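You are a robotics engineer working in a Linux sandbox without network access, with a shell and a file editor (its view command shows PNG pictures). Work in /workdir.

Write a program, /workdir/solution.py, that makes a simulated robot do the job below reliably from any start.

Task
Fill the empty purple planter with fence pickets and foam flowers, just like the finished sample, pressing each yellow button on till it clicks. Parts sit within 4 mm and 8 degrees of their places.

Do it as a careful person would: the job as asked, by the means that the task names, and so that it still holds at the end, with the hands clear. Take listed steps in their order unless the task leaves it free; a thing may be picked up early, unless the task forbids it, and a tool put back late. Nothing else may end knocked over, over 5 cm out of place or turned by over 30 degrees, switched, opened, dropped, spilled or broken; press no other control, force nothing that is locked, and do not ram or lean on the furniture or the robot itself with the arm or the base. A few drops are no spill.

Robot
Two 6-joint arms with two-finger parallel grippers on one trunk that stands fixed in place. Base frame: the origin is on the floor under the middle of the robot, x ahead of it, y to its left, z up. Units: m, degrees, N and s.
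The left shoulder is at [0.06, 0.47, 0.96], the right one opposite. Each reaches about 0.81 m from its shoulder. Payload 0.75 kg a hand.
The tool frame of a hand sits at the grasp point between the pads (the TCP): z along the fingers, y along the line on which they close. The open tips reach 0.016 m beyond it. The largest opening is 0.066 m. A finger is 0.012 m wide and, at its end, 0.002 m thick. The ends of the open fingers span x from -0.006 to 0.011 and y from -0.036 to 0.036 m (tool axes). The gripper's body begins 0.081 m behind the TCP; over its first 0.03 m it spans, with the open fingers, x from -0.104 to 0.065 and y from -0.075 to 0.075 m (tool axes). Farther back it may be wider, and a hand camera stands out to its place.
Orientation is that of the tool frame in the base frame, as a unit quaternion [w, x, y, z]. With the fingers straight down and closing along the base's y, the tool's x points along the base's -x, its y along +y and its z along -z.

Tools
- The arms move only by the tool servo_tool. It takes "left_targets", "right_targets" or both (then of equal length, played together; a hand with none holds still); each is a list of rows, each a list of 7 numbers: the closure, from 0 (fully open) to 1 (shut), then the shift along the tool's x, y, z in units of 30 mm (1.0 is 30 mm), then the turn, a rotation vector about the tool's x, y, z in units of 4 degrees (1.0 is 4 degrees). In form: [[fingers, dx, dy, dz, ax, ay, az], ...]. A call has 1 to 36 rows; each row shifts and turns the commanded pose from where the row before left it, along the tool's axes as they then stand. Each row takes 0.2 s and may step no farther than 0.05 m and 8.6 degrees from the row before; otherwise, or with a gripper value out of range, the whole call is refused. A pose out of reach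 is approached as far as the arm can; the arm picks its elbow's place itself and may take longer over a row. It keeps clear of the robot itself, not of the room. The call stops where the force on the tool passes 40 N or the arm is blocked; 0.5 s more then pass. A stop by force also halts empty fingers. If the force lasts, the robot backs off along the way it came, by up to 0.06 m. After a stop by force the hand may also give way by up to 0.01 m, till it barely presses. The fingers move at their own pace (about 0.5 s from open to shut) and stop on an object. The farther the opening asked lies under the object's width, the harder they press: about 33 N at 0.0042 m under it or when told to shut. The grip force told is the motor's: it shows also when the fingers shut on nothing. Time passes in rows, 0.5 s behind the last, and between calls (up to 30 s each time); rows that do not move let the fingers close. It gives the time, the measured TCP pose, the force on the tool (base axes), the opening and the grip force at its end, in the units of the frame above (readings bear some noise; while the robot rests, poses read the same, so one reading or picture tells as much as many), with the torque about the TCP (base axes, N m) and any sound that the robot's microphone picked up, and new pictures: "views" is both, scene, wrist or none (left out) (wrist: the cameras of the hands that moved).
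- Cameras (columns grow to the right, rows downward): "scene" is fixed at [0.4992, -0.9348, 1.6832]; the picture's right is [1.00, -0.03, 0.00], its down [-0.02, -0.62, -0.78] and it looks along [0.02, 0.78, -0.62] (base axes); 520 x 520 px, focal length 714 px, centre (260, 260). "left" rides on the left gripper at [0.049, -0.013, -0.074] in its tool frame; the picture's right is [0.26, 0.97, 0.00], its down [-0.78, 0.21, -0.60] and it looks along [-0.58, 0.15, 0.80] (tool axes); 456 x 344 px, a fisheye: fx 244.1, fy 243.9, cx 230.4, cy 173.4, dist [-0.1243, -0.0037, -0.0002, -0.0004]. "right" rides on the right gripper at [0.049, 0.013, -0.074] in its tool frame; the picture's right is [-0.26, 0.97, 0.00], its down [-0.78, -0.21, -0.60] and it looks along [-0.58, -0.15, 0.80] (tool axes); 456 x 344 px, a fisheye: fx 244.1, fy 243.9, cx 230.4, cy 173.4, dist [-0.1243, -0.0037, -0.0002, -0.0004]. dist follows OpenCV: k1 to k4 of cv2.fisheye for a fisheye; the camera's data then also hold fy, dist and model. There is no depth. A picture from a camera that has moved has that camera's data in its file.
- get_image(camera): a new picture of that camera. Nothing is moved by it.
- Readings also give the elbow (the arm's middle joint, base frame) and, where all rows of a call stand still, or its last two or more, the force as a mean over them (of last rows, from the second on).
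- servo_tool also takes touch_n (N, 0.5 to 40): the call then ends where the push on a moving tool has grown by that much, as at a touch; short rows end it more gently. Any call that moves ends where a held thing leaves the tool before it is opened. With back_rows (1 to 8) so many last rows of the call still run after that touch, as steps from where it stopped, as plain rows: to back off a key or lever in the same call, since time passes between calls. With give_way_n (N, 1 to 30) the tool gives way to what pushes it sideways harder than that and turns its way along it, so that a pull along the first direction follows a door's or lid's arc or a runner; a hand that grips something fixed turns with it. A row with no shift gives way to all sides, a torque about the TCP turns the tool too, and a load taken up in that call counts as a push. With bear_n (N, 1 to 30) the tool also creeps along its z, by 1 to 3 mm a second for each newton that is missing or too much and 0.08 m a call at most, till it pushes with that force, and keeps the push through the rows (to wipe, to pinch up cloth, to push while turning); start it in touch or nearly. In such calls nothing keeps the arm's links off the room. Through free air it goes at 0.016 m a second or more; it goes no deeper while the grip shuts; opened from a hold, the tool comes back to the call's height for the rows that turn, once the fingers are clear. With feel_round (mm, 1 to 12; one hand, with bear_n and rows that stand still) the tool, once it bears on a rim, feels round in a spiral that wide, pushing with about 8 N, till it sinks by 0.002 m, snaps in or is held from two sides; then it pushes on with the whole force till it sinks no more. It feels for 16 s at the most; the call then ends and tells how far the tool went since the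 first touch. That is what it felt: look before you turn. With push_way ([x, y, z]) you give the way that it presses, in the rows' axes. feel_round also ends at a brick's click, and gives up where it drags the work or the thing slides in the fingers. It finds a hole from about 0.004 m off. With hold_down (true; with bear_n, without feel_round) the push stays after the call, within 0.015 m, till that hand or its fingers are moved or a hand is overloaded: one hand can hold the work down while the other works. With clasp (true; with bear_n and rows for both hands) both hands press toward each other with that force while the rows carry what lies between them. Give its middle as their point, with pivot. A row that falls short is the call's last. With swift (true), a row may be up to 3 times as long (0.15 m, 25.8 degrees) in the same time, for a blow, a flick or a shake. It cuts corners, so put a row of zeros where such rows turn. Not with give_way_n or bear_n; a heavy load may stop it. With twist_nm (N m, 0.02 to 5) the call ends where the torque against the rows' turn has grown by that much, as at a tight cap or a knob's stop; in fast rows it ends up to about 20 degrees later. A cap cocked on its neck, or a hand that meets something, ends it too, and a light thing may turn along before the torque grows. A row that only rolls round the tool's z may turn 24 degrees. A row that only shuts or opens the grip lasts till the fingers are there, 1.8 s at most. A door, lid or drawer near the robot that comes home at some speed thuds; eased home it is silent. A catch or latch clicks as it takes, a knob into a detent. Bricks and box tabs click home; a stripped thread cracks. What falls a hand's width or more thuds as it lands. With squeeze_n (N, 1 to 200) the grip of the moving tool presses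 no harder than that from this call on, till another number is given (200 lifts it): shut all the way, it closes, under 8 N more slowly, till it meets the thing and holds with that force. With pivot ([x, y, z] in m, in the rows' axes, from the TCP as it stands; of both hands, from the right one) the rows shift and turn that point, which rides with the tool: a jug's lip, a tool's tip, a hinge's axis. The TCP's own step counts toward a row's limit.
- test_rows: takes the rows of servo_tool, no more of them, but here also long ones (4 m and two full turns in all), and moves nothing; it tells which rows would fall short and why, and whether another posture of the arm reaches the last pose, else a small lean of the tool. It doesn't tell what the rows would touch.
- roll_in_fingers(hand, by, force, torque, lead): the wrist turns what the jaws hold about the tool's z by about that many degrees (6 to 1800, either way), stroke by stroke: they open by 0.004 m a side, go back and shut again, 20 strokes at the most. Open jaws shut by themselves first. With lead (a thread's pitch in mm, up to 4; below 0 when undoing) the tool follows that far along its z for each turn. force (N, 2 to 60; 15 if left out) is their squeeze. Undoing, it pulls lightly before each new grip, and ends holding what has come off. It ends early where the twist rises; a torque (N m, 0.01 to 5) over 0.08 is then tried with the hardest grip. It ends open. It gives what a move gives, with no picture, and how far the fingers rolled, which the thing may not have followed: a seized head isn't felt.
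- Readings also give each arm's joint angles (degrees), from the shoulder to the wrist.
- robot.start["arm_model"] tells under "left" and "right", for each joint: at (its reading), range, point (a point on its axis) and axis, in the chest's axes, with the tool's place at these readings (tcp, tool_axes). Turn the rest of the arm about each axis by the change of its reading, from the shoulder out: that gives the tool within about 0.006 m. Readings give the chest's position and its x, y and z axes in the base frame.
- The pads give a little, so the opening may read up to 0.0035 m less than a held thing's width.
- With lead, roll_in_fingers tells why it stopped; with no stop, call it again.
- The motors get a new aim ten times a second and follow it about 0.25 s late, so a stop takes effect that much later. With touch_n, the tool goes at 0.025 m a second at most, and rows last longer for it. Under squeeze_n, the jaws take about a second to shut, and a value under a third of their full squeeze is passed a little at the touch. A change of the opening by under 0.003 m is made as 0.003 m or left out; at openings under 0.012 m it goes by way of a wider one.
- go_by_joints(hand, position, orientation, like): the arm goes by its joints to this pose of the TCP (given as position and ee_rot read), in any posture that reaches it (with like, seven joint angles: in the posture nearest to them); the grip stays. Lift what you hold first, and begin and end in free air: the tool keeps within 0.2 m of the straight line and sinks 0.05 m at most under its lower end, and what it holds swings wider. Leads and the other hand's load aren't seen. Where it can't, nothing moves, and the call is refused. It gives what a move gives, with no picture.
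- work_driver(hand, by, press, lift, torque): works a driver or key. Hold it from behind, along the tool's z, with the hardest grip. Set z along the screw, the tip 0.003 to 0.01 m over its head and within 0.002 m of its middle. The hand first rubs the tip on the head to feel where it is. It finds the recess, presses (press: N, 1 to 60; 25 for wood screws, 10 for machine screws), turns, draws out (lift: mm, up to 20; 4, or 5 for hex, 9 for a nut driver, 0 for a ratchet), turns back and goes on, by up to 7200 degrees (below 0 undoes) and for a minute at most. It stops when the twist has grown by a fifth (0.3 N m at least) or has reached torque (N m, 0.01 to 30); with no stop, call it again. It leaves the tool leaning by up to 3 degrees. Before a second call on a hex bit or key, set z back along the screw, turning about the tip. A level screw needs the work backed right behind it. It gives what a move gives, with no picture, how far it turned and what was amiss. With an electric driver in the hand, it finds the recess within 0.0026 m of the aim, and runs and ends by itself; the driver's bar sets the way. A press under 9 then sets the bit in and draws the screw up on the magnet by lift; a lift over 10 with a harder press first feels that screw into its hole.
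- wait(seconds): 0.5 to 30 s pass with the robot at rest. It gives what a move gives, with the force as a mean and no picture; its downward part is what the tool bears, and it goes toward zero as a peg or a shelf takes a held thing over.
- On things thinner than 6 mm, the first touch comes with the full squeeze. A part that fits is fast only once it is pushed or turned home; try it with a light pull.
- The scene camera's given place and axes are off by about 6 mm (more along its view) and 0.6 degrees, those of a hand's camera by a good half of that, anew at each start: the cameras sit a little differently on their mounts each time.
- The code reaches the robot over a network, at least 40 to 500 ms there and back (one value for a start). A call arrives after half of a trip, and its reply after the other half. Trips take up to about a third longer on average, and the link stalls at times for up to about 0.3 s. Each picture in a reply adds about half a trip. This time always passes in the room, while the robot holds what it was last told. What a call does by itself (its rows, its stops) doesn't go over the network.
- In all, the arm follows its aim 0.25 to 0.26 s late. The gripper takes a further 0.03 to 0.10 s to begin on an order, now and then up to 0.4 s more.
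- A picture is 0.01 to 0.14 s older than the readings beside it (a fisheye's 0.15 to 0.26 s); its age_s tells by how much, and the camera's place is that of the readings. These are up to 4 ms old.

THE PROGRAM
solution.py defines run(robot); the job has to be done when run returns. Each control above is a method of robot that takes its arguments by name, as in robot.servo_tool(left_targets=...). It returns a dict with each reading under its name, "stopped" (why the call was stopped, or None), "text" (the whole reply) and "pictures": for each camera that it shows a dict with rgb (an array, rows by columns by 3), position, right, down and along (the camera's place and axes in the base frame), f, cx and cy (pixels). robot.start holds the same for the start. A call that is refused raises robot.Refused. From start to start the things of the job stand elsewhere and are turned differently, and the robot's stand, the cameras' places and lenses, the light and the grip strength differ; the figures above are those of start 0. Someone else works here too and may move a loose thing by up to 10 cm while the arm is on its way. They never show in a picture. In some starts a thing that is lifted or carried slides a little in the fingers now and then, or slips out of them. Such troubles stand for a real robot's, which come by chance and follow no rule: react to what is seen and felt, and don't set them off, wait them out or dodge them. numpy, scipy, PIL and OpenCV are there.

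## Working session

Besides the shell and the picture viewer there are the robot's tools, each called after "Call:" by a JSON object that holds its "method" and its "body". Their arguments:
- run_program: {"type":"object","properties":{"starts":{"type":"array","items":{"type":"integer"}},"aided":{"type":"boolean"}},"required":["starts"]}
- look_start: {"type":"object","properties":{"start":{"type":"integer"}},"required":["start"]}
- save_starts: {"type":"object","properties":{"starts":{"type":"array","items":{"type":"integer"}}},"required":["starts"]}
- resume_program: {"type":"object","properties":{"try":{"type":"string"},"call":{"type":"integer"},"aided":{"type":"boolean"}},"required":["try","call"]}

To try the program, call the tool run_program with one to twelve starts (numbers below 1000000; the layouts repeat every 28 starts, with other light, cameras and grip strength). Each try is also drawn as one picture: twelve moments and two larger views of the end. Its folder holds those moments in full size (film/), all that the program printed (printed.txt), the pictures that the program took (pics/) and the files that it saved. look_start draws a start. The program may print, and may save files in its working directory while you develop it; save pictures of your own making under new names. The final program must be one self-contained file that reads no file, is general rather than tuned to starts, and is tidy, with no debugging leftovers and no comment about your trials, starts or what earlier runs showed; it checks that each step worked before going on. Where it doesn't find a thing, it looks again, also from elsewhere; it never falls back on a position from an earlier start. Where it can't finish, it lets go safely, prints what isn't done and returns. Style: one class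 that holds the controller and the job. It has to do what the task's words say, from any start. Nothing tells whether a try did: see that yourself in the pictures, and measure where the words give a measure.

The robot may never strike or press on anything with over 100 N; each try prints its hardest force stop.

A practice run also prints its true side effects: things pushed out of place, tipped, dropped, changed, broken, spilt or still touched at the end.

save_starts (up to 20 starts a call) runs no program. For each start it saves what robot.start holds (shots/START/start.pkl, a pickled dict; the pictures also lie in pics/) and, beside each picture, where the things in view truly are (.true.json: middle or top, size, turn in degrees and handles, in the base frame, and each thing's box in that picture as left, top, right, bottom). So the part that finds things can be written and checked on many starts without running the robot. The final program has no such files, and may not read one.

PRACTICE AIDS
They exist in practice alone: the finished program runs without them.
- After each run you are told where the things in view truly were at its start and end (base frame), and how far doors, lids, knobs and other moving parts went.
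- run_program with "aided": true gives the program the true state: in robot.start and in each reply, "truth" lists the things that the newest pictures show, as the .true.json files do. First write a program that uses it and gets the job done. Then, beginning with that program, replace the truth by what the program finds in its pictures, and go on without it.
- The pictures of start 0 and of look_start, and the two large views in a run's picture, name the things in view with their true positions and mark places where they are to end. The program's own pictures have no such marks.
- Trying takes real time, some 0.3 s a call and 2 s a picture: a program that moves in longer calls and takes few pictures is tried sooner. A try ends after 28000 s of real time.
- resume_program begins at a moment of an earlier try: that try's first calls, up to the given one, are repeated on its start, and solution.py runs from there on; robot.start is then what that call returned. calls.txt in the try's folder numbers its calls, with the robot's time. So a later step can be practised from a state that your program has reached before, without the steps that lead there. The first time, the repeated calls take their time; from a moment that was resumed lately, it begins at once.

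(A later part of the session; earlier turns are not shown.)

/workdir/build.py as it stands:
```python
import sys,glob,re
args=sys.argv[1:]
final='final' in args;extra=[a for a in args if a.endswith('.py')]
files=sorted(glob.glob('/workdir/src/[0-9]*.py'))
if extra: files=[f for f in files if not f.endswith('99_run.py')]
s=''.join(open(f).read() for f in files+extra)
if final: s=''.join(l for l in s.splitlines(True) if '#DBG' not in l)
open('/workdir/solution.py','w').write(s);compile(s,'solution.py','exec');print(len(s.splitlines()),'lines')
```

```bash
cd /workdir; python3 build.py final; sed -n 1,420p solution.py
```

```text
2302 lines
"""Fills the empty planter with pickets and flowers so that it matches the sample.

Lengths are in millimetres and angles in radians; poses are 4 x 4 matrices.
"""
from functools import lru_cache, partial
from itertools import islice, permutations, product
from types import SimpleNamespace as Record

import cv2
import numpy as np
from scipy.ndimage import gaussian_filter, gaussian_filter1d, map_coordinates
from scipy.spatial.transform import Rotation

DEG = np.pi / 180
UP = np.array([0.0, 0.0, 1.0])
HANDS = ("left", "right")

# The arms.
SHOULDERS = {"left": np.array([60.0, 470, 960]), "right": np.array([60.0, -470, 960])}
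JOINT_SIGNS = {"left": np.array([-1, 1, 1, -1, 1, -1]), "right": np.ones(6)}
UPPER_ARM, ELBOW_KINK = np.hypot(300, 60), np.arctan2(60, 300)
FOREARM, WRIST_TO_TCP = 300.0, 199.7
JOINT_LOW = np.array([-150, -95, 28, -120, 18, -166]) * DEG
JOINT_HIGH = np.array([150, 66.5, 165, 120, 120, 166]) * DEG
JOINT_ENDS = np.array([[-173, -102, 17, -173, -103, -173], [173, 69.3, 176, 173, 125, 173]]) * DEG
FRICTION_LAG = np.array([0.17, 1.22, 0.5, 0.2, 0.3, 0.28]) * DEG
FRICTION_SAMPLES = FRICTION_LAG + np.outer([-1.3, -0.5, 0, 0.5, 1.3], [0.05, 0.16, 0.14, 0.08, 0.1, 0.08]) * DEG
SHOULDER_STIFFNESS = 5300 / DEG  # N mm per radian
FULL_OPENING = 66.0

# The outline of a finger in the tool frame, with y counted from its gripping face.
FINGER_TIP = np.array([[8.8, 0.66, 17.4], [-1.1, 0.17, 16.3]])
FINGER_FAR, FINGER_NEAR = np.array([-17.2, 4.5, -30]), np.array([13.9, 11.7, -8])
FINGER_ROOT = np.array([[x, y, -52] for x in (-25, 28) for y in (5, 30)])
PAD_X = 3.9

# The hand's bulky parts as boxes in the tool frame: the rail, two cameras and the wrist.
HAND_BOXES = np.array([[(-22, -75, -98), (22, 75, -70)], [(40, -23, -95), (66, 23, -66)],
                       [(-104, -25, -135), (-50, 25, -81)], [(-35, -35, -235), (35, 35, -98)]], float)
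HAND_CORNERS = np.array([corner for box in HAND_BOXES for corner in product(*box.T)])

# The things of the job. A rack's frame is in the middle of its top, a part's at its foot.
TABLE = 760.0
SAFE_HEIGHT = TABLE + 158
RACKS = {
    "planter": Record(size=(180, 70, 36), colour="lavender", hole_y=-12, slot_y=24, hole_depth=24, slot_depth=24),
    "holder": Record(size=(190, 80, 22), colour="wood", hole_y=-22, slot_y=20, hole_depth=19, slot_depth=16),
}
HOLE_X, SLOT_X = (-55, 0, 55), (-67.5, -22.5, 22.5, 67.5)
LEAF = np.array([(6.1, -14.0), (10.4, -19.5), (13, -21.4), (24.9, -20.8), (17.8, -13.7), (15, -12.3)])
PICKETS = {"short picket": (100, "blue"), "tall picket": (125, "white")}
STEMS = {"short stem": (73, "green"), "medium stem": (95, "green"), "tall stem": (120, "green")}
BLOSSOMS = {"red blossom": (8, "red"), "orange blossom": (8, "orange"), "pink blossom": (8, "pink")}
STICKS = {**PICKETS, **STEMS}
PARTS = {**STICKS, **BLOSSOMS, "button": (12, "yellow"), "pin": (7, "green")}
PIN, BLOSSOM_WIDTH = 15, 42
WORK_AREA, MAP_STEP = ((150, 700), (-450, 680)), 2

BLUR = 0.4  # by about so many pixels the edges of a thin part may all seem shifted outward or inward
PLANTER_WARMTH = 0.935  # red over blue on its top in neutral light

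# Colour classes: ranges of hue, saturation and value.
COLOURS = {
    "lavender": ((246, 326), (0.14, 0.7), (0.1, 2)),
    "wood": ((15, 42), (0.2, 0.9), (0.1, 2)),
    "green": ((52, 162), (0.16, 2), (0.04, 2)),
    "blue": ((198, 245), (0.14, 0.8), (0.1, 2)),
    "white": ((-175, 185), (-1, 0.34), (0.22, 2)),
    "red": ((-16, 9), (0.63, 2), (0.42, 2)),
    "orange": ((14, 37), (0.48, 2), (0.55, 2)),
    "pink": ((-46, -12), (0.33, 0.68), (0.58, 2)),
    "yellow": ((34, 68), (0.45, 2), (0.2, 2)),
    "amber": ((26, 68), (0.82, 2), (0.12, 0.75)),
    "dark": ((-175, 185), (-1, 2), (-1, 0.2)),
    "dull": ((-175, 185), (-1, 0.3), (-1, 0.55)),
    "glare": ((-175, 185), (-1, 0.22), (0.8, 2)),
}
FADING = {"planter": 1, "short picket": 45, **dict.fromkeys(STEMS, 18)}  # up to these heights the colour may fade


# ---------------------------------------------------------------- geometry

def unit(vectors):
    return vectors / np.maximum(np.linalg.norm(vectors, axis=-1, keepdims=True), 1e-12)


def spin(vector):
    return Rotation.from_rotvec(vector).as_matrix()


def about(axis, angles):
    """Rotation matrices about the axis with that number."""
    angles = np.asarray(angles, float)
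    first, second = (axis + 1) % 3, (axis + 2) % 3
    matrix = np.zeros(angles.shape + (3, 3))
    matrix[..., axis, axis] = 1
    matrix[..., first, first] = matrix[..., second, second] = np.cos(angles)
    matrix[..., second, first] = np.sin(angles)
    matrix[..., first, second] = -np.sin(angles)
    return matrix


def frame(rotation=np.eye(3), origin=(0, 0, 0)):
    origin = np.asarray(origin, float)
    pose = np.zeros(np.broadcast_shapes(rotation.shape[:-2], origin.shape[:-1]) + (4, 4))
    pose[..., :3, :3], pose[..., :3, 3], pose[..., 3, 3] = rotation, origin, 1
    return pose


def flat_pose(x, y, z, yaw):
    return frame(about(2, yaw), np.stack(np.broadcast_arrays(x, y, z), -1))


def invert(pose):
    rotation = np.swapaxes(pose[..., :3, :3], -1, -2)
    return frame(rotation, -np.einsum("...ij,...j->...i", rotation, pose[..., :3, 3]))


def apply(pose, points):
    return np.asarray(points, float) @ np.swapaxes(pose[..., :3, :3], -1, -2) + (
        pose[:3, 3] if pose.ndim == 2 else pose[..., None, :3, 3])


def shifted(pose, shift):
    return frame(pose[..., :3, :3], pose[..., :3, 3] + shift)


def nudged(pose, twist):
    """The pose shifted and turned about its own origin, both along its parent's axes."""
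    return frame(spin(twist[3:]) @ pose[:3, :3], pose[:3, 3] + twist[:3])


def twist_between(start, end):
    turn = Rotation.from_matrix(end[:3, :3] @ start[:3, :3].T).as_rotvec()
    return np.r_[end[:3, 3] - start[:3, 3], turn]


def yaw_of(pose):
    return np.arctan2(pose[1, 0], pose[0, 0])


def turned(pose, turn, pivot):
    """The pose turned about a point by a rotation vector (or by each of several)."""
    rotation = spin(turn)
    return frame(rotation, pivot - rotation @ pivot) @ pose


def tool_rotation(heading, tilt):
    """Fingers down, leaning by tilt toward heading, with the camera on the lower side."""
    return about(2, heading) @ about(1, -np.asarray(tilt, float)) @ np.diag([-1.0, 1, -1])


def spread(shift, turn, axes=np.eye(3), lever=(0, 0, 0)):
    """A pose's covariance from standard deviations (mm, degrees) along the given axes.

    The lever leads from the point that the pose turns about to its origin."""
    root = np.kron(np.eye(2), axes) * np.r_[np.ones(3) * shift, np.ones(3) * turn * DEG]
    root[:3] += np.cross(root[3:].T, lever).T
    return root @ root.T


# ---------------------------------------------------------------- kinematics

PARKING = {"left": frame(tool_rotation(0.25, 0), (340, 545, 1080)),
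           "right": frame(tool_rotation(-0.25, 0), (340, -545, 1080))}


def arm_chain(hand, joints):
    """The elbow, the wrist, the tool's pose and the six joint axes."""
    joints = np.asarray(joints, float)
    waist = about(2, joints[..., 0])
    elbow = SHOULDERS[hand] + (waist @ about(1, joints[..., 1] + ELBOW_KINK))[..., 2] * UPPER_ARM
    forearm = waist @ about(1, joints[..., 1] + joints[..., 2])
    wrist = elbow + forearm[..., 2] * FOREARM
    rolled = forearm @ about(2, joints[..., 3])
    tool = rolled @ about(1, joints[..., 4]) @ about(2, joints[..., 5])
    axes = [waist[..., 2], waist[..., 1], waist[..., 1], forearm[..., 2], rolled[..., 1], tool[..., 2]]
    return elbow, wrist, frame(tool, wrist + tool[..., 2] * WRIST_TO_TCP), axes


def tool_pose(hand, joints):
    return arm_chain(hand, joints)[2]


def joints_for(hand, pose):
    """The joint angles for a tool pose; out of reach the elbow comes out straight."""
    rotation = pose[..., :3, :3]
    x, y, z = np.moveaxis(pose[..., :3, 3] - rotation[..., 2] * WRIST_TO_TCP - SHOULDERS[hand], -1, 0)
    waist, radius = np.arctan2(y, x), np.hypot(x, y)
    cosine = np.clip((radius ** 2 + z ** 2 - UPPER_ARM ** 2 - FOREARM ** 2) / (2 * UPPER_ARM * FOREARM), -1, 1)
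    bend = np.arccos(cosine)
    lean = np.arctan2(radius, z) - np.arctan2(FOREARM * np.sin(bend), UPPER_ARM + FOREARM * cosine)
    rest = np.swapaxes(about(2, waist) @ about(1, lean + bend), -1, -2) @ rotation
    return np.stack([waist, lean - ELBOW_KINK, bend + ELBOW_KINK, np.arctan2(rest[..., 1, 2], rest[..., 0, 2]),
                     np.arccos(np.clip(rest[..., 2, 2], -1, 1)), np.arctan2(rest[..., 2, 1], -rest[..., 2, 0])], -1)


def arm_jacobian(hand, joints, point):
    """How a point that rides with the tool shifts and turns with each joint."""
    elbow, wrist, _, axes = arm_chain(hand, joints)
    pivots = np.array([SHOULDERS[hand], SHOULDERS[hand], elbow, wrist, wrist, wrist])
    return np.c_[np.cross(axes, point - pivots), axes].T


def gravity_lead(hand, joints):
    """By how much the command has to lead the joints to bear the arm's weight."""
    reach = np.linalg.norm((arm_chain(hand, joints)[1] - SHOULDERS[hand])[:2]) / 100 - 5
    return np.array([0, min(-0.8 - 0.36 * reach, -0.3), max(0.28 + 0.25 * reach, 0.1), 0, 0, 0]) * DEG


# ---------------------------------------------------------------- shapes

def ring(radius, z, centre=(0, 0), count=20):
    angles = np.arange(count) * 2 * np.pi / count
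    return np.c_[centre[0] + radius * np.cos(angles), centre[1] + radius * np.sin(angles), np.full(count, z)]


def lathe(*profile, centre=(0, 0)):
    return np.vstack([ring(radius, z, centre) for radius, z in profile])


def petal_centres():
    return ring(15, 0, count=6)[:, [1, 0]]


@lru_cache(None)
def pieces_of(kind, sunk=0):
    """The convex pieces of a thing, as corner points, without the part that is sunk in a rack."""
    if kind in RACKS:
        length, width, height = RACKS[kind].size
        return [np.array([(a * (length / 2 - x), b * (width / 2 - y), z) for a, b in product((-1, 1), repeat=2)
                          for x, y in ((0, 3), (0.9, 0.9), (3, 0)) for z in (0, -height)])]
    top = PARTS[kind][0]
    if kind in PICKETS:
        outline = [(-10, sunk), (10, sunk), (10, top - 11), (0, top), (-10, top - 11)]
        return [np.array([(x, y, z) for x, z in outline for y in (-2, 2)], float)]
    if kind in STEMS:
        collar = top - PIN
        return [lathe((4, sunk), (4, collar - 6.5)), lathe((4, collar - 6.5), (8, collar - 1), (8, collar)),
                lathe((2, collar), (2, top - 3), (0.8, top))]
    if kind == "pin":  # as far as it stands out of a blossom
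        return [lathe((2, 0), (2, top - 3), (0.8, top))]
    if kind in BLOSSOMS:
        return [lathe((8, 0), (8, top), centre=centre) for centre in petal_centres()] + [lathe((13, 0), (13, top))]
    return [lathe((7, 0), (8.5, 1.5), (8.5, 7.5), (7.3, 10), (5, 11.6), (2, top))]


@lru_cache(None)
def markings_of(kind):
    """Outlines on a thing's top; they have its colour to their right when seen from above."""
    if kind in BLOSSOMS:
        arcs = [centre + 8 * np.c_[np.cos(angles), np.sin(angles)] for centre in petal_centres()
                for angles in [np.arctan2(*centre[::-1]) + np.linspace(96, -96, 11) * DEG]]
        return [ring(2.9, PARTS[kind][0]), np.c_[np.vstack(arcs), np.full(66, PARTS[kind][0])]]
    if kind not in RACKS:
        return []
    leaf, rack = np.c_[LEAF, np.zeros(len(LEAF))], RACKS[kind]
    slot = np.array([(-10.6, -2.6, 0), (10.6, -2.6, 0), (10.6, 2.6, 0), (-10.6, 2.6, 0)])
    leaves = [side + (x, 0, 0) for x in HOLE_X for side in (leaf, leaf[::-1] * (-1, 1, 1))]
    return ([ring(4.6, 0, (x, rack.hole_y)) for x in HOLE_X] + [slot + (x, rack.slot_y, 0) for x in SLOT_X]
            + (leaves if kind == "planter" else []))


def spins_of(kind):
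    """The turns about its own axis after which a part looks the same."""
    count = 2 if kind in PICKETS else 6 if kind in BLOSSOMS else 24
    return frame(about(2, np.arange(count) * 2 * np.pi / count))


def lying_pose(kind, x, y, yaw):
    """The pose of a part on the table; a stick lies with its middle there and its top toward yaw."""
    if kind not in STICKS:
        return flat_pose(x, y, TABLE, yaw)
    length = PARTS[kind][0]
    rise, height = (4 / (length - PIN), 4) if kind in STEMS else (0, 2)
    rotation = about(2, yaw + np.pi / 2) @ about(0, np.pi / 2 - rise)
    return frame(rotation, np.array([x, y, TABLE + height]) - rotation[:, 2] * (length / 2, length / 2, 0))


def button_poses(x, y):
    """The poses in which a button may rest on the table: upright, on its back and on its side."""
    rotations = [np.eye(3), about(1, np.pi), *(about(2, yaw * DEG) @ about(1, np.pi / 2) for yaw in range(0, 360, 15))]
    return [frame(rotation, (x, y, TABLE + (6 if abs(rotation[2, 2]) > 0.5 else 8.5)) - 6 * rotation[:, 2])
            for rotation in rotations]


def is_propped(kind, pose):
    """Whether a loose part lies otherwise than flat on the table."""
    return pose[2, 3] > TABLE + 7 or abs(pose[2, 2] - (kind not in STICKS)) > 0.09


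def is_upright(pose):
    return pose[2, 2] > 0.9


# ---------------------------------------------------------------- grasps and room for the hand

def grasp(heading, tilt, pad, height, width, cost):
    """A grasp in a part's frame that puts a point of the pads on the part's axis, at that height."""
    rotation = tool_rotation(heading * DEG, tilt * DEG)
    pad = np.array([pad[0], 0.0, pad[1]])
    return Record(pose=frame(rotation, height * UP - rotation @ pad), pad=pad, width=width,
                  opening=max(width + 13, 24 * (width == 8)), cost=cost + 1.2 * (min(abs(tilt), 80) / 35) ** 2)


def tip_grasp(heading, tilt, lowest, width, cost=0.0):
    """A grasp with the very ends of the fingers, which reach down to that height."""
    sine, cosine = np.sin(tilt * DEG), np.cos(tilt * DEG)
    return grasp(heading, tilt, (PAD_X + 2 * sine, 12), lowest + 5.3 * cosine + (5.6 - 2 * sine) * sine, width, cost)


@lru_cache(None)
def grasps_of(kind):
    """The ways to hold a part, with the hand at several tilts."""
    top, grasps = PARTS[kind][0], []
    for tilt in (0, 10, 18, 25, 31, 36, 42, 48, 56):
        sine, cosine = np.sin(tilt * DEG), np.cos(tilt * DEG)
        seen = 48 / max(sine - 0.06 * cosine, 0.1)  # held any higher, the foot is out of the picture
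        if kind in PICKETS:
            grasps += [grasp(0, tilt, (PAD_X, 9), min(top - 22, seen), 4, 9.0),
                       grasp(90, tilt, (PAD_X, 9), min(top - 25, seen), 20, 0.0)]
        elif kind in STEMS:
            grasps.append(tip_grasp(0, tilt, top - PIN + 1.5, 4))
            height = min(top - PIN - (12 + 8 * cosine + 2.7 * sine) / max(sine - 0.34 * cosine, 0.1), seen)
            if height > 42:  # the shaft, with the collar behind the fingers
                grasps.append(grasp(0, tilt, (PAD_X, 9), height, 8, 0.5))
        elif tilt < 45:
            grasps.append(tip_grasp(90, tilt, 1.2, BLOSSOM_WIDTH) if kind in BLOSSOMS else tip_grasp(0, tilt, 1.3, 17))
    if kind in STICKS:  # for a stick that has fallen
        heading, width, height = (90, 20, 56) if kind in PICKETS else (0, 8, min(56, top - PIN - 33))
        grasps += [grasp(heading, tilt, (1, 14.5), height, width, 3.0) if height > 35
                   else tip_grasp(0, tilt, top - PIN + 1.5, 4, 3.0) for tilt in (56, 64)]
        grasps += [grasp(heading, 90, (PAD_X, 15), share * top, width, 0.0) for share in (0.44, 0.25, 0.6)]
        grasps += [grasp(heading, tilt, (PAD_X, 16), share * top, width, 2.0)
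                   for tilt in (108, 126) for share in (0.44, 0.25)]
    return grasps


def bulk_of(kind, pose):
    """Balls (x, y, z, radius) that fill a part and whatever it overhangs."""
    top = PARTS[kind][0]
    if kind in PICKETS:
        balls = [(x, 0, z, 3) for x in (-7, 0, 7) for z in np.arange(top - 3 - abs(x), 0, -12)]
    elif kind in STEMS:
        balls = [(0, 0, top - 2, 3)] + [(0, 0, z, 8) for z in np.arange(top - PIN - 4, 0, -11)]
    elif kind in BLOSSOMS:
        balls = [(x, y, z, 8) for x, y in petal_centres() for z in np.arange(2, min(TABLE - pose[2, 3], 0), -14)]
    else:
        balls = [(0, 0, 4, 9)]
    balls = np.array(balls, float)
    return np.c_[apply(pose, balls[:, :3]), balls[:, 3]]


def gaps_to_hand(points, opening):
    """About how far points in the tool frame are from the hand."""
    x, y, z = np.moveaxis(points.astype(np.float32), -1, 0)
    back = np.maximum(17.5 - z, 0)
    excess = [abs(x - 3.6 + 0.045 * back) - np.minimum(5.3 + 0.295 * back, 27),
              abs(y) - opening / 2 - np.minimum(1.2 + 0.45 * back, 28), abs(z + 26) - 43.5]
    squares = sum(np.maximum(side, 0) ** 2 for side in excess)
    for low, high in HAND_BOXES:
        excess = [np.maximum(abs(value - middle) - half, 0) for value, middle, half
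                  in zip((x, y, z), (low + high) / 2, (high - low) / 2)]
        squares = np.minimum(squares, sum(side ** 2 for side in excess))
    return np.sqrt(squares)


def hand_points(opening):
    """Points on the lower side of the hand, in the tool frame."""
    fingers = [(x, side * (opening / 2 + 1.2 + 0.45 * back), 17.3 - back) for back in (0, 8, 17, 27, 38)
               for x in (9 + 0.25 * back, -1.5 - 0.34 * back) for side in (-1, 1)]
    return np.vstack([fingers, HAND_CORNERS, [(x, y, -70) for x in (-22, 22) for y in (-38, 38)]])


def gaps_to_rack(points, kind, pose):
    local = apply(invert(pose), points)
    excess = np.concatenate([abs(local[..., :2]) - np.array(RACKS[kind].size[:2]) / 2, local[..., 2:]], -1)
    return np.linalg.norm(np.maximum(excess, 0), axis=-1) + np.minimum(excess.max(-1), 0)


def crowding(gaps):
    return 6 * (np.maximum(12 - gaps, 0) / 10) ** 2 + 20 * np.maximum(2 - gaps, 0)


def posture_cost(joints):
    """How awkward a posture is: a stretched elbow reads forces badly, a straight wrist turns over."""
    angles = np.moveaxis(joints / DEG, -1, 0)
    cost = (4 * (np.maximum(50 - angles[2], 0) / 18) ** 2 + 3 * (np.maximum(angles[1] - 59, 0) / 7) ** 2
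            + 1.5 * (np.maximum(38 - angles[4], 0) / 15) ** 2
            + 0.5 * (angles[3] / 90) ** 2 + 0.6 * (angles[5] / 150) ** 4)
    return np.where(np.all((joints > JOINT_LOW) & (joints < JOINT_HIGH), -1), cost, np.inf)


def within_reach(hand, pose, pivot):
    """The tool pose, leant toward the shoulder about a point as far as it takes to reach it."""
    axis = unit(np.cross(pivot - SHOULDERS[hand], UP))
    poses = turned(pose, np.arange(0, 60, 0.5)[:, None] * DEG * axis, pivot)
    joints = joints_for(hand, poses)
    return poses[np.argmax((joints[:, 2] > JOINT_LOW[2]) & (joints[:, 1] < JOINT_HIGH[1]))]


# ---------------------------------------------------------------- pictures

def pixels_of(view, points):
    """The pixels of points given in the camera's frame."""
    radius = np.maximum(np.hypot(points[..., 0], points[..., 1]), 1e-9)
    angle = np.arctan2(radius, points[..., 2])
    if view.dist is None:
        reach = np.tan(np.minimum(angle, 1.4))
    else:
        reach = np.where(angle < 1.4, angle * np.polyval([*view.dist[::-1], 1], angle ** 2), 3)
    return view.centre + view.focal * points[..., :2] * (reach / radius)[..., None]


def project(view, points):
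    return pixels_of(view, (points - view.pose[:3, 3]) @ view.pose[:3, :3])


def in_picture(view, pixels, border=4):
    size = np.array(view.rgb.shape[1::-1])
```

```bash
cd /workdir; sed -n 421,860p solution.py
```

```text
    inside = np.all((pixels >= border) & (pixels < size - 1 - border), -1)
    if view.dist is not None:
        inside &= np.linalg.norm(pixels - view.centre, axis=-1) < 222 - border
    return inside


def sample(image, pixels):
    """Interpolated picture values at an array of pixels."""
    flat = pixels.reshape(-1, 2).astype(np.float32)
    padded = np.resize(flat, (len(flat) // 200 + 1, 200, 2))
    values = cv2.remap(image, padded, None, cv2.INTER_LINEAR, borderMode=cv2.BORDER_REPLICATE)
    return values.reshape(-1, *image.shape[2:])[:len(flat)].reshape(pixels.shape[:-1] + image.shape[2:])


def membership(rgb, colour):
    hsv = cv2.cvtColor(rgb.reshape(-1, 1, 3).astype(np.float32) / 255, cv2.COLOR_RGB2HSV).reshape(rgb.shape)
    hues, saturations, values = COLOURS[colour]
    middle = np.mean(hues)
    hue = (hsv[..., 0] - middle + 180) % 360 - 180 + middle
    score = 1
    for value, (low, high), soft in ((hue, hues, 8), (hsv[..., 1], saturations, 0.08), (hsv[..., 2], values, 0.08)):
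        if high - low < 360:
            score = score * np.clip(0.5 + np.minimum(value - low, high - value) / soft, 0, 1)
    return score.astype(np.float32)


def likeness(rgb, colour):
    """How well colours (0 to 255) belong to a class, from 0 to 1."""
    score = membership(rgb, colour)
    if colour in ("red", "orange", "pink"):  # in bright light their red is cut off
        lost = rgb * (0.25, 0, 0) * np.clip((rgb[..., :1] - 225) / 25, 0, 1)
        return np.maximum(score, membership(rgb + lost, colour))
    if colour == "yellow":  # in the shade it looks amber
        return np.maximum(score, membership(rgb, "amber"))
    return score * (1 - membership(rgb, "lavender")) if colour == "white" else score


def colour_map(view, colour):
    if colour not in view.maps:
        view.maps[colour] = likeness(cv2.GaussianBlur(view.rgb, (0, 0), 0.6), colour)
    return view.maps[colour]


def walk(view, corners, spacing):
    """Points about evenly spaced in the picture along a closed outline, with their directions."""
    steps = np.roll(corners, -1, 0) - corners
    pixels = project(view, corners)
    lengths = np.minimum(np.linalg.norm(np.roll(pixels, -1, 0) - pixels, axis=1), 500) + 1e-6
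    ends = np.cumsum(lengths)
    count = max(int(ends[-1] / spacing), 6)
    marks = (np.arange(count) + 0.5) * ends[-1] / count
    side = np.searchsorted(ends, marks)
    share = 1 - (ends[side] - marks) / lengths[side]
    return corners[side] + share[:, None] * steps[side], unit(steps[side])


def silhouettes(view, pieces):
    """The outlines of convex pieces as the camera sees them, clockwise in the picture."""
    outlines = []
    for corners in pieces:
        rays = unit(corners - view.pose[:3, 3])
        ahead = unit(rays.mean(0))
        right = unit(np.cross(ahead, (0.31, 0.83, 0.47)))
        flat = rays @ np.c_[right, np.cross(ahead, right)] / np.maximum(rays @ ahead, 0.05)[:, None]
        outlines.append(corners[cv2.convexHull(flat.astype(np.float32), returnPoints=False)[:, 0]])
    return outlines


def covered(view, outline, points, margin):
    """Which points are seen within a convex outline that is widened by an angle."""
    rays = outline - view.pose[:3, 3]
    inward = unit(np.cross(rays, np.roll(rays, -1, 0)))
    return np.all(unit(points - view.pose[:3, 3]) @ inward.T > -margin, 1)


def finger_pieces(opening):
    corners = np.vstack([FINGER_TIP, FINGER_FAR, FINGER_NEAR, FINGER_ROOT]) + (0, opening / 2, 0)
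    return [corners, corners * (1, -1, 1)]


def finger_edges(opening):
    """Points and directions along those edges of the fingers that the hand's camera sees sharply."""
    points, directions = [], []
    for side in (-1, 1):
        near_tip, far_tip, far, near = finger_pieces(opening)[0][:4] * (1, side, 1)
        for start, end, count in ((near_tip, far_tip, 6), (far_tip, far, 12), (near, near_tip, 10)):
            points.append(start + np.linspace(0.15, 0.85, count)[:, None] * (end - start))
            directions.append(np.tile(-side * unit(end - start), (count, 1)))
    return np.vstack(points), np.vstack(directions)


def facing(view, pose, points, directions):
    """How squarely the edges of a stick face toward its foot (1) or its head (-1) in the picture."""
    pixels, normals = edge_normals(view, points, directions)
    return np.sum(unit(project(view, points - pose[:3, 2]) - pixels) * normals, 1)


def is_plain(view, foot, higher):
    """Whether a picket's colour runs down to the pixel of its foot without a step, at which it would truly end."""
    line = foot + np.outer(np.arange(2.5, np.clip(np.linalg.norm(higher - foot), 8, 26)), unit(higher - foot))
    colours = sum(sample(view.rgb, line + (side, 0)) for side in (-1, 0, 1)) / 3
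    steps = (colours[4:] + colours[3:-1] - colours[1:-3] - colours[:-4]) / 2
    return np.linalg.norm(steps - 0.6 * steps.mean(1, keepdims=True), axis=1).max() < 17


def edge_points(view, kind, pose, sunk=0, spacing=3.0):
    """Points and directions along a thing's edges; its own colour lies to their right.

    A stick may be sunk into a rack by some millimetres, a blossom between the fingers that squash it."""
    if kind == "fingers":
        points, directions = finger_edges(view.opening)
        return apply(pose, points), directions @ pose[:3, :3].T
    pieces = [piece[piece[:, 2] == 0] if kind in RACKS else piece for piece in pieces_of(kind, sunk)]
    outlines = [] if kind in BLOSSOMS else silhouettes(view, [apply(pose, piece) for piece in pieces])
    scale = (1 - sunk / BLOSSOM_WIDTH * (kind in BLOSSOMS), 1, 1)
    found = [walk(view, apply(pose, marking * scale), spacing) for marking in markings_of(kind)]
    for outline in outlines:
        points, directions = walk(view, outline, spacing / 3)
        free = np.arange(len(points)) % 3 == 0
        if kind in STICKS and not sunk:  # the short edges across it tell much
            free |= abs(facing(view, pose, points, directions)) > 0.7
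        for other in outlines:
            if other is not outline:
                free &= ~covered(view, other, points, 0.003)
        if sunk:  # the rim of a hole is no edge of the stick in it
            free &= apply(invert(pose), points)[:, 2] > sunk + 0.5
        if kind in RACKS:  # the two edges of a narrow side face can't be told apart
            pixels, normals = edge_normals(view, points, directions)
            side = np.sum((project(view, points - RACKS[kind].size[2] * UP) - pixels) * normals, 1)
            free &= (side < 0.5) | (side > 8)
        found.append((points[free], directions[free]))
    return [np.vstack(column) for column in zip(*found)]


def edge_normals(view, points, directions):
    """The pixels of edge points and the outward normals there."""
    pixels = project(view, points)
    along = unit(project(view, points + 0.1 * directions) - pixels)
    return pixels, along[:, ::-1] * (1, -1)


def find_edges(view, pixels, normals, kind, reach, faded):
    """The offsets along the normals at which the colour ends, and whether such an edge was seen.

    At the faded points a stick may look grey, as it mirrors what it stands on, and a rack white with glare."""
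    offsets = np.arange(-reach - 3, reach + 3.01, 0.5)
    line = pixels[:, None] + offsets[:, None] * normals[:, None]
    across = normals[:, None, ::-1] * (0.8, -0.8)
    profile = sum(sample(view.rgb, line + side * across) for side in (-1, 0, 1)) / 3
    slope = np.linalg.norm(gaussian_filter1d(profile, 1.4, axis=1, order=1, mode="nearest"), axis=2)
    gain = np.clip(175 / (profile.max((1, 2), keepdims=True) + 1), 1, 2 if kind in PARTS else 1)  # for shadows
    own, brightness = likeness(profile * gain, colour_of(kind)), profile.sum(2) + 1
    if faded.any():
        own = np.maximum(own, faded[:, None] * likeness(profile, "glare" if kind in RACKS else "dull"))
    inside, outside = np.maximum(own[:, :-12], own[:, 3:-9]), np.minimum(own[:, 12:], own[:, 9:-3])
    if kind in RACKS or kind in BLOSSOMS:  # a top ends at its darker side faces as well
        outside = outside * np.minimum(brightness[:, 10:-2] / brightness[:, 2:-10], 1) ** 4
    before, here, after = slope[:, 5:-7], slope[:, 6:-6], slope[:, 7:-5]
    score = np.sqrt(here) * inside * (1 - 0.7 * outside) * (here >= before) * (here >= after) * (here > 2.5)
    best = np.argmax(score * np.exp(-0.5 * (offsets[6:-6] / (1.2 * reach)) ** 2), 1)
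    before, here, after, score = (value[np.arange(len(best)), best] for value in (before, here, after, score))
    fine = 0.25 * (before - after) / np.minimum(before - 2 * here + after, -1e-6)
    return offsets[6:-6][best] + np.clip(fine, -0.25, 0.25), score > 0.7


def colour_of(kind):
    return "dark" if kind == "fingers" else RACKS[kind].colour if kind in RACKS else PARTS[kind][1]


def hidden(view, points, screens):
    """Which points lie behind one of the screens, which are the outlines of other things."""
    found = np.zeros(len(points), bool)
    distances = np.linalg.norm(points - view.pose[:3, 3], axis=1)
    for outline in screens:
        behind = distances > np.linalg.norm(outline - view.pose[:3, 3], axis=1).min()
        behind &= points[:, 2] < outline[:, 2].max() - 0.5
        if behind.any():
            found |= behind & covered(view, outline, points, 2 / view.focal[0])
    return found


def best_shift(view, kind, pose, shifts, screens=(), sunk=0):
    """Shifts a thing so that its edges lie best on its colour's borders.

    The score is the mean contrast there; the weight grows with the length of the edges in view."""
    points, directions = edge_points(view, kind, pose, sunk, spacing=4.0)
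    every = 1 + len(points) // 150
    points, directions = points[::every], directions[::every]
    if not len(points):
        return Record(pose=pose, score=0.0, weight=0)
    _, normals = edge_normals(view, points, directions)
    pixels = project(view, points + shifts[:, None])
    image, reach = colour_map(view, colour_of(kind)), 2.0 if view.camera in HANDS else 1.4
    contrast = sample(image, pixels - reach * normals) - sample(image, pixels + reach * normals)
    counted = in_picture(view, pixels) & ~hidden(view, points, screens)
    scores = np.sum(contrast * counted, 1) / (0.8 * counted.sum(1) + 0.2 * len(points))
    best = np.argmax(scores - 1e-3 * np.linalg.norm(shifts, axis=1))
    return Record(pose=shifted(pose, shifts[best]), score=scores[best], weight=every * counted[best].sum())


@lru_cache(50)
def grid(*spans, step):
    """Shifts that fill a box with these half widths."""
    return np.array(list(product(*[np.arange(-(span // step), span // step + 1) * step for span in spans])), float)


def fit_edges(view, kind, pose, prior, screens=(), sunk=0, reaches=(5, 3, 2), expected=None):
    """Lays a thing's edges on those in the picture; prior is the covariance of the expected pose."""
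    expected = pose if expected is None else expected
    stiffness = np.linalg.inv(prior)
    result = Record(pose=pose, information=np.zeros((6, 6)), count=0, share=0.0, foot=0.0)
    for reach in reaches:
        points, directions = edge_points(view, kind, pose, sunk, 1.5 if kind == "pin" else 3.0)
        pixels, normals = edge_normals(view, points, directions)
        free = in_picture(view, pixels) & ~hidden(view, points, screens)
        free &= np.maximum(*sample(view.rgb, pixels + 3 * normals * [[[1]], [[-1]]]).max(2)) > 32  # not in the dark
        if free.sum() < 6:
            break
        local, pixels, normals = apply(invert(pose), points[free]), pixels[free], normals[free]
        foot = (local[:, 2] < 0.1) & (facing(view, pose, points[free], directions[free]) > 0.7)
        faded = local[:, 2] < sunk + FADING.get(kind, -np.inf)
        faded |= (kind in STICKS) & (apply(invert(view.tool), points[free])[:, 2] < 0)  # in the hand's shadow
        offsets, seen = find_edges(view, pixels, normals, kind, reach, faded)
        targets = pixels + offsets[:, None] * normals
        for scale in (reach, reach * 0.6, reach * 0.45):
            points = apply(pose, local)
            pixels = project(view, points)
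            errors = np.sum((targets - pixels) * normals, 1)
            slopes = np.sum((project(view, points + 0.01 * np.eye(3)[:, None]) - pixels) * normals, 2).T / 0.01
            jacobian = np.c_[slopes, np.cross(points - pose[:3, 3], slopes)]
            weights = seen / (1 + (errors / scale) ** 2) ** 2 / 0.7 ** 2
            # Blur makes a thin part look thicker or thinner all round, which tells nothing of its distance.
            common = (kind in STICKS) * weights @ jacobian / (weights.sum() + 1 / BLUR ** 2)
            weighted = (jacobian - common).T * weights
            information = weighted @ jacobian
            pull = weighted @ errors - stiffness @ twist_between(expected, pose)
            pose = nudged(pose, np.linalg.solve(information + stiffness, pull))
        matched = seen & (abs(errors) < 1.0)
        result = Record(pose=pose, information=information, count=len(local), share=matched.mean(),
                        foot=matched[foot].sum() / max(foot.sum(), 3))
        if result.foot and kind in PICKETS:
            result.foot *= is_plain(view, pixels[foot].mean(0), project(view, apply(pose, 45 * UP)))
    return result


def button_match(view, pose, screens):
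    """Fits a button at about that pose and scores it by its outline and by whether its hole shows."""
    start = best_shift(view, "button", pose, grid(12, 12, 0, step=1.5), screens).pose
    fit = fit_edges(view, "button", start, spread((3, 3, 1.5), 3, lever=-6 * pose[:3, 2]), screens, reaches=(3, 2, 2))
    hole, rim = (sample(view.rgb, project(view, apply(fit.pose, ring(radius, 0)))).mean() for radius in (1, 4.5))
    faces = unit(pose[:3, 3] - view.pose[:3, 3]) @ pose[:3, 2] > 0.4
    return Record(pose=fit.pose, score=fit.share + faces * np.clip(0.85 - hole / (rim + 1), -0.15, 0.15))


def colour_share(views, screens, colour, points, caution):
    """How much of a colour the views show at those of the points that are not under one of their screens."""
    total, weights = np.zeros((2, *points.shape[:-1]), np.float32)
    for view, outlines in zip(views, screens):
        pixels, tops = project(view, points), np.zeros(view.rgb.shape[:2], np.float32)
        for outline in sorted(outlines, key=lambda outline: outline[:, 2].max()):
            cv2.fillPoly(tops, [np.int32(project(view, walk(view, outline, 4)[0]))], outline[:, 2].max())
        rays = view.pose[:3, 3] - points
        distances = np.linalg.norm(rays, axis=-1)
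        weight = np.minimum(view.focal[0] / distances * (np.maximum(rays[..., 2], 0) / distances) ** 1.5, 1) ** 2
        weight *= in_picture(view, pixels) * (points[..., 2] > sample(tops, pixels) + 1)
        total += weight * sample(colour_map(view, colour), pixels)
        weights += weight
    return total / (weights + caution)


def sightings(views, screens, kind, least):
    """Yields x, y, yaw and score of patches that have a thing's colour and outline, the best first."""
    if kind in RACKS:
        length, width, height = RACKS[kind].size
        core, margin, strictness = (length / 2 - 8, width / 2 - 8, 5), 11, 0.7
    elif kind in STICKS:
        height, radius = 4, 7 if kind in PICKETS else 3
        core, margin, strictness = (PARTS[kind][0] / 2 - radius - 3, 0, radius), 6.5, 1.5
    else:
        height, core, margin, strictness = 7, (0, 0, 17 if kind in BLOSSOMS else 6), 9, 1.5
    ticks = [np.arange(*span, MAP_STEP) for span in WORK_AREA]
    points = np.stack(np.meshgrid(*ticks, TABLE + height, indexing="ij"), -1)
    image, points = colour_share(views, screens, colour_of(kind), points[:, :, 0], 0.005), points.reshape(-1, 3)
    half = (np.hypot(*core[:2]) + core[2] + margin + 8) // MAP_STEP
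    offsets = np.meshgrid(*[np.arange(-half, half + 1) * MAP_STEP] * 2, indexing="ij")
    yaws, responses = np.arange(0, np.pi, 6 * DEG if core[0] else np.pi), []
    for yaw in yaws:
        along, across = abs(np.tensordot(about(2, -yaw)[:2, :2], offsets, 1))
        distance = np.hypot(np.maximum(along - core[0], 0), np.maximum(across - core[1], 0)) - core[2]
        inside, around = distance <= 0, (distance > margin) & (distance < margin + 6)
        kernel = inside / inside.sum() - strictness * around / around.sum()
        responses.append(cv2.filter2D(image, -1, np.float32(kernel)))
    scores, yaws = np.max(responses, 0).ravel(), yaws[np.argmax(responses, 0)].ravel()
    while scores.max() > least:
        best = np.argmax(scores)
        yield *points[best, :2], yaws[best], scores[best]
        scores[np.linalg.norm(points - points[best], axis=1) < max(16, 0.8 * core[0] + 1.5 * core[2])] = -1


def sightings_in_space(views, screens, kind, centre):
    """Yields poses at any height and slant around a point of the table that are filled with a part's colour."""
    step, half = 3, PARTS[kind][0] / 2
    points = (grid(150, 150, 69, step=step) + centre + 71 * UP).reshape(101, 101, 47, 3)
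    share = colour_share(views, screens, colour_of(kind), points, 0.15) ** 2
    share = gaussian_filter(share, 0.6) - 0.8 * gaussian_filter(share, 4)
    if kind in STICKS:
        body = np.linspace(-0.9, 0.9, 13)[:, None] * half * UP
    else:
        body = ring(15 if kind in BLOSSOMS else 4, 0, count=12)
    slants = [(heading, tilt) for tilt in np.arange(0, 91, 6) * DEG
              for heading in np.linspace(0, 2 * np.pi, int(60 * np.sin(tilt)) + 1, endpoint=False)]
    rotations = np.array([about(2, heading) @ about(1, tilt) for heading, tilt in slants])
    seeds = np.array(np.unravel_index(np.argsort(-share.ravel())[:1500], share.shape)).T
    if kind in BLOSSOMS:  # its eye has another colour
        seeds = np.unique((seeds[:500, None] + grid(3, 3, 0, step=3)).reshape(-1, 3), axis=0)[:2500]
    cells = seeds[:, None, None] + np.swapaxes(rotations @ body.T, 1, 2) / step
    scores = map_coordinates(share, np.moveaxis(cells, -1, 0), order=1).mean(2)
    best, scores, middles = scores.argmax(1), scores.max(1), points[0, 0, 0] + seeds * step
    while scores.max() > 0.12:
        index = np.argmax(scores)
        yield frame(rotations[best[index]], middles[index])
        scores[np.linalg.norm(middles - middles[index], axis=1) < max(half, 20)] = 0


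class Setback(Exception):
    """A step didn't work; the job goes on from what is seen then."""


class PlanterJob:
    """The controller and the job."""

    # Where the estimated quantities sit in the state vector.
    OFFSETS = {"left": slice(0, 6), "right": slice(6, 12)}
    PLAY = {"left": slice(12, 18), "right": slice(18, 24)}
    MOUNT = {"left": slice(24, 30), "right": slice(30, 36), "scene": slice(36, 42)}
    PLACE = {"planter": slice(42, 45), "holder": slice(45, 48), "sample": slice(48, 51)}
    PLAY_SPREAD = np.array([0.04, 0.06, 0.06, 0.12, 0.12, 0.12]) * DEG

    def __init__(self, robot):
        self.robot = robot
        self.state = np.zeros(51)
        self.cov = np.diag(np.r_[np.full(12, 2 * DEG), self.PLAY_SPREAD, self.PLAY_SPREAD,
                                 [4.0] * 3, [0.35 * DEG] * 3, [4.0] * 3, [0.35 * DEG] * 3,
                                 [8.0] * 3, [0.7 * DEG] * 3, [60, 60, 1] * 3] ** 2)
        self.racks, self.arms, self.parts, self.goals, self.ghosts = {}, {}, [], [], []
        self.gains = {camera: np.ones(3, np.float32) for camera in self.MOUNT}
        self.area, self.clicks = None, 0
        for hand in HANDS:
            pose = self.read_pose(robot.start, hand)
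            mount = invert(pose) @ self.given_pose(robot.start["pictures"][hand])
            self.arms[hand] = Record(joints=None, command=pose, mount=mount, closure=0.0, parked=False, adrift=False,
                                     held=None, grasp=None, sighted=False,
                                     bias=np.zeros(6), middle=np.zeros(6), sense=np.zeros(6))
        self.absorb_readings(robot.start)


    # ------------------------------------------------------------ readings

    @staticmethod
    def read_pose(reply, hand):
        rotation = Rotation.from_quat(np.roll(reply[hand + "_ee_rot"], -1)).as_matrix()
        return frame(rotation, np.array(reply[hand + "_position"]) * 1000)

    @staticmethod
    def given_pose(picture):
        left, _, right = np.linalg.svd(np.array([picture["right"], picture["down"], picture["along"]], float).T)
        return frame(left @ right, np.array(picture["position"]) * 1000)

    def absorb_readings(self, reply):
        """Takes over a reply's readings; the play of a joint that has moved is unknown again."""
        for hand, arm in self.arms.items():
            joints = np.delete(reply[hand + "_joint angles"], 2) * DEG * JOINT_SIGNS[hand]
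            pose = tool_pose(hand, joints)
            weights = np.r_[[10.0] * 3, [1e3] * 3]
            system = np.vstack([arm_jacobian(hand, joints, pose[:3, 3]) * weights[:, None], np.eye(6) * 2e3])
            misfit = np.r_[twist_between(pose, self.read_pose(reply, hand)) * weights, np.zeros(6)]
            joints = joints + np.linalg.lstsq(system, misfit, rcond=None)[0]
            if arm.joints is not None:
                play, kept = self.PLAY[hand], np.exp(-abs(joints - arm.joints) / (3 * DEG))
                self.state[play] *= kept
                self.cov[play] *= kept[:, None]
                self.cov[:, play] *= kept
                self.cov[play, play] += np.diag((1 - kept ** 2) * self.PLAY_SPREAD ** 2)
            arm.joints, arm.opening = joints, reply[hand + "_opening"] * 1000
            arm.force = np.array(reply.get(hand + "_mean force", reply[hand + "_force"]))

    def joint_errors(self, hand):
        return self.state[self.OFFSETS[hand]] + self.state[self.PLAY[hand]]

    def true_joints(self, hand):
        return self.arms[hand].joints + self.joint_errors(hand)

    def tool(self, hand):
        return tool_pose(hand, self.true_joints(hand))

    def pose_of(self, thing):
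        """A rack's or part's pose in the base frame; a part rides with its hand, rack or stem."""
        if thing.kind in RACKS:
            x, y, yaw = self.state[thing.place]
            return flat_pose(x, y, TABLE + RACKS[thing.kind].size[2], yaw)
        return self.carrier_pose(thing.carrier) @ thing.pose

    def carrier_pose(self, carrier):
        return np.eye(4) if carrier is None else self.tool(carrier) if carrier in HANDS else self.pose_of(carrier)

    def set_pose(self, part, pose, carrier):
        part.carrier, part.pose = carrier, invert(self.carrier_pose(carrier)) @ pose

    # ------------------------------------------------------------ calibration

    def make_view(self, camera, picture):
        view = Record(camera=camera, rgb=picture["rgb"] * self.gains[camera], maps={}, tracked={},
                      gains=self.gains[camera], given=self.given_pose(picture),
                      focal=np.array([picture["f"], picture.get("fy", picture["f"])]),
                      centre=np.array([picture["cx"], picture["cy"]]),
                      dist=picture["dist"] if picture.get("model") == "fisheye" else None)
        if camera in HANDS:
            view.joints, view.opening = self.arms[camera].joints, self.arms[camera].opening
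        self.place_camera(view)
        return view

    def place_camera(self, view):
        correction = self.state[self.MOUNT[view.camera]]
        if view.camera in HANDS:
            view.tool = tool_pose(view.camera, view.joints + self.joint_errors(view.camera))
            view.pose = view.tool @ nudged(self.arms[view.camera].mount, correction)
            view.fingers = silhouettes(view, [apply(view.tool, piece) for piece in finger_pieces(view.opening)])
        else:
            view.tool, view.pose, view.fingers = np.eye(4), nudged(view.given, correction), []

    def balance(self, view):
        """Takes the colour cast out of a camera's pictures, judging by the planter's top."""
        pixels = project(view, apply(self.pose_of(self.racks["planter"]), grid(80, 28, 0, step=4)))
        colours = sample(view.rgb, pixels)
        colours = colours[in_picture(view, pixels) & (likeness(colours, "lavender") > 0.5) & (colours.max(1) < 250)]
        if len(colours) > 60:
            change = np.median(colours[:, 0] / colours[:, 2] / PLANTER_WARMTH) ** np.float32([-0.4, 0, 0.4])
            view.gains = self.gains[view.camera] = view.gains * change
            view.rgb, view.maps = view.rgb * change, {}
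```

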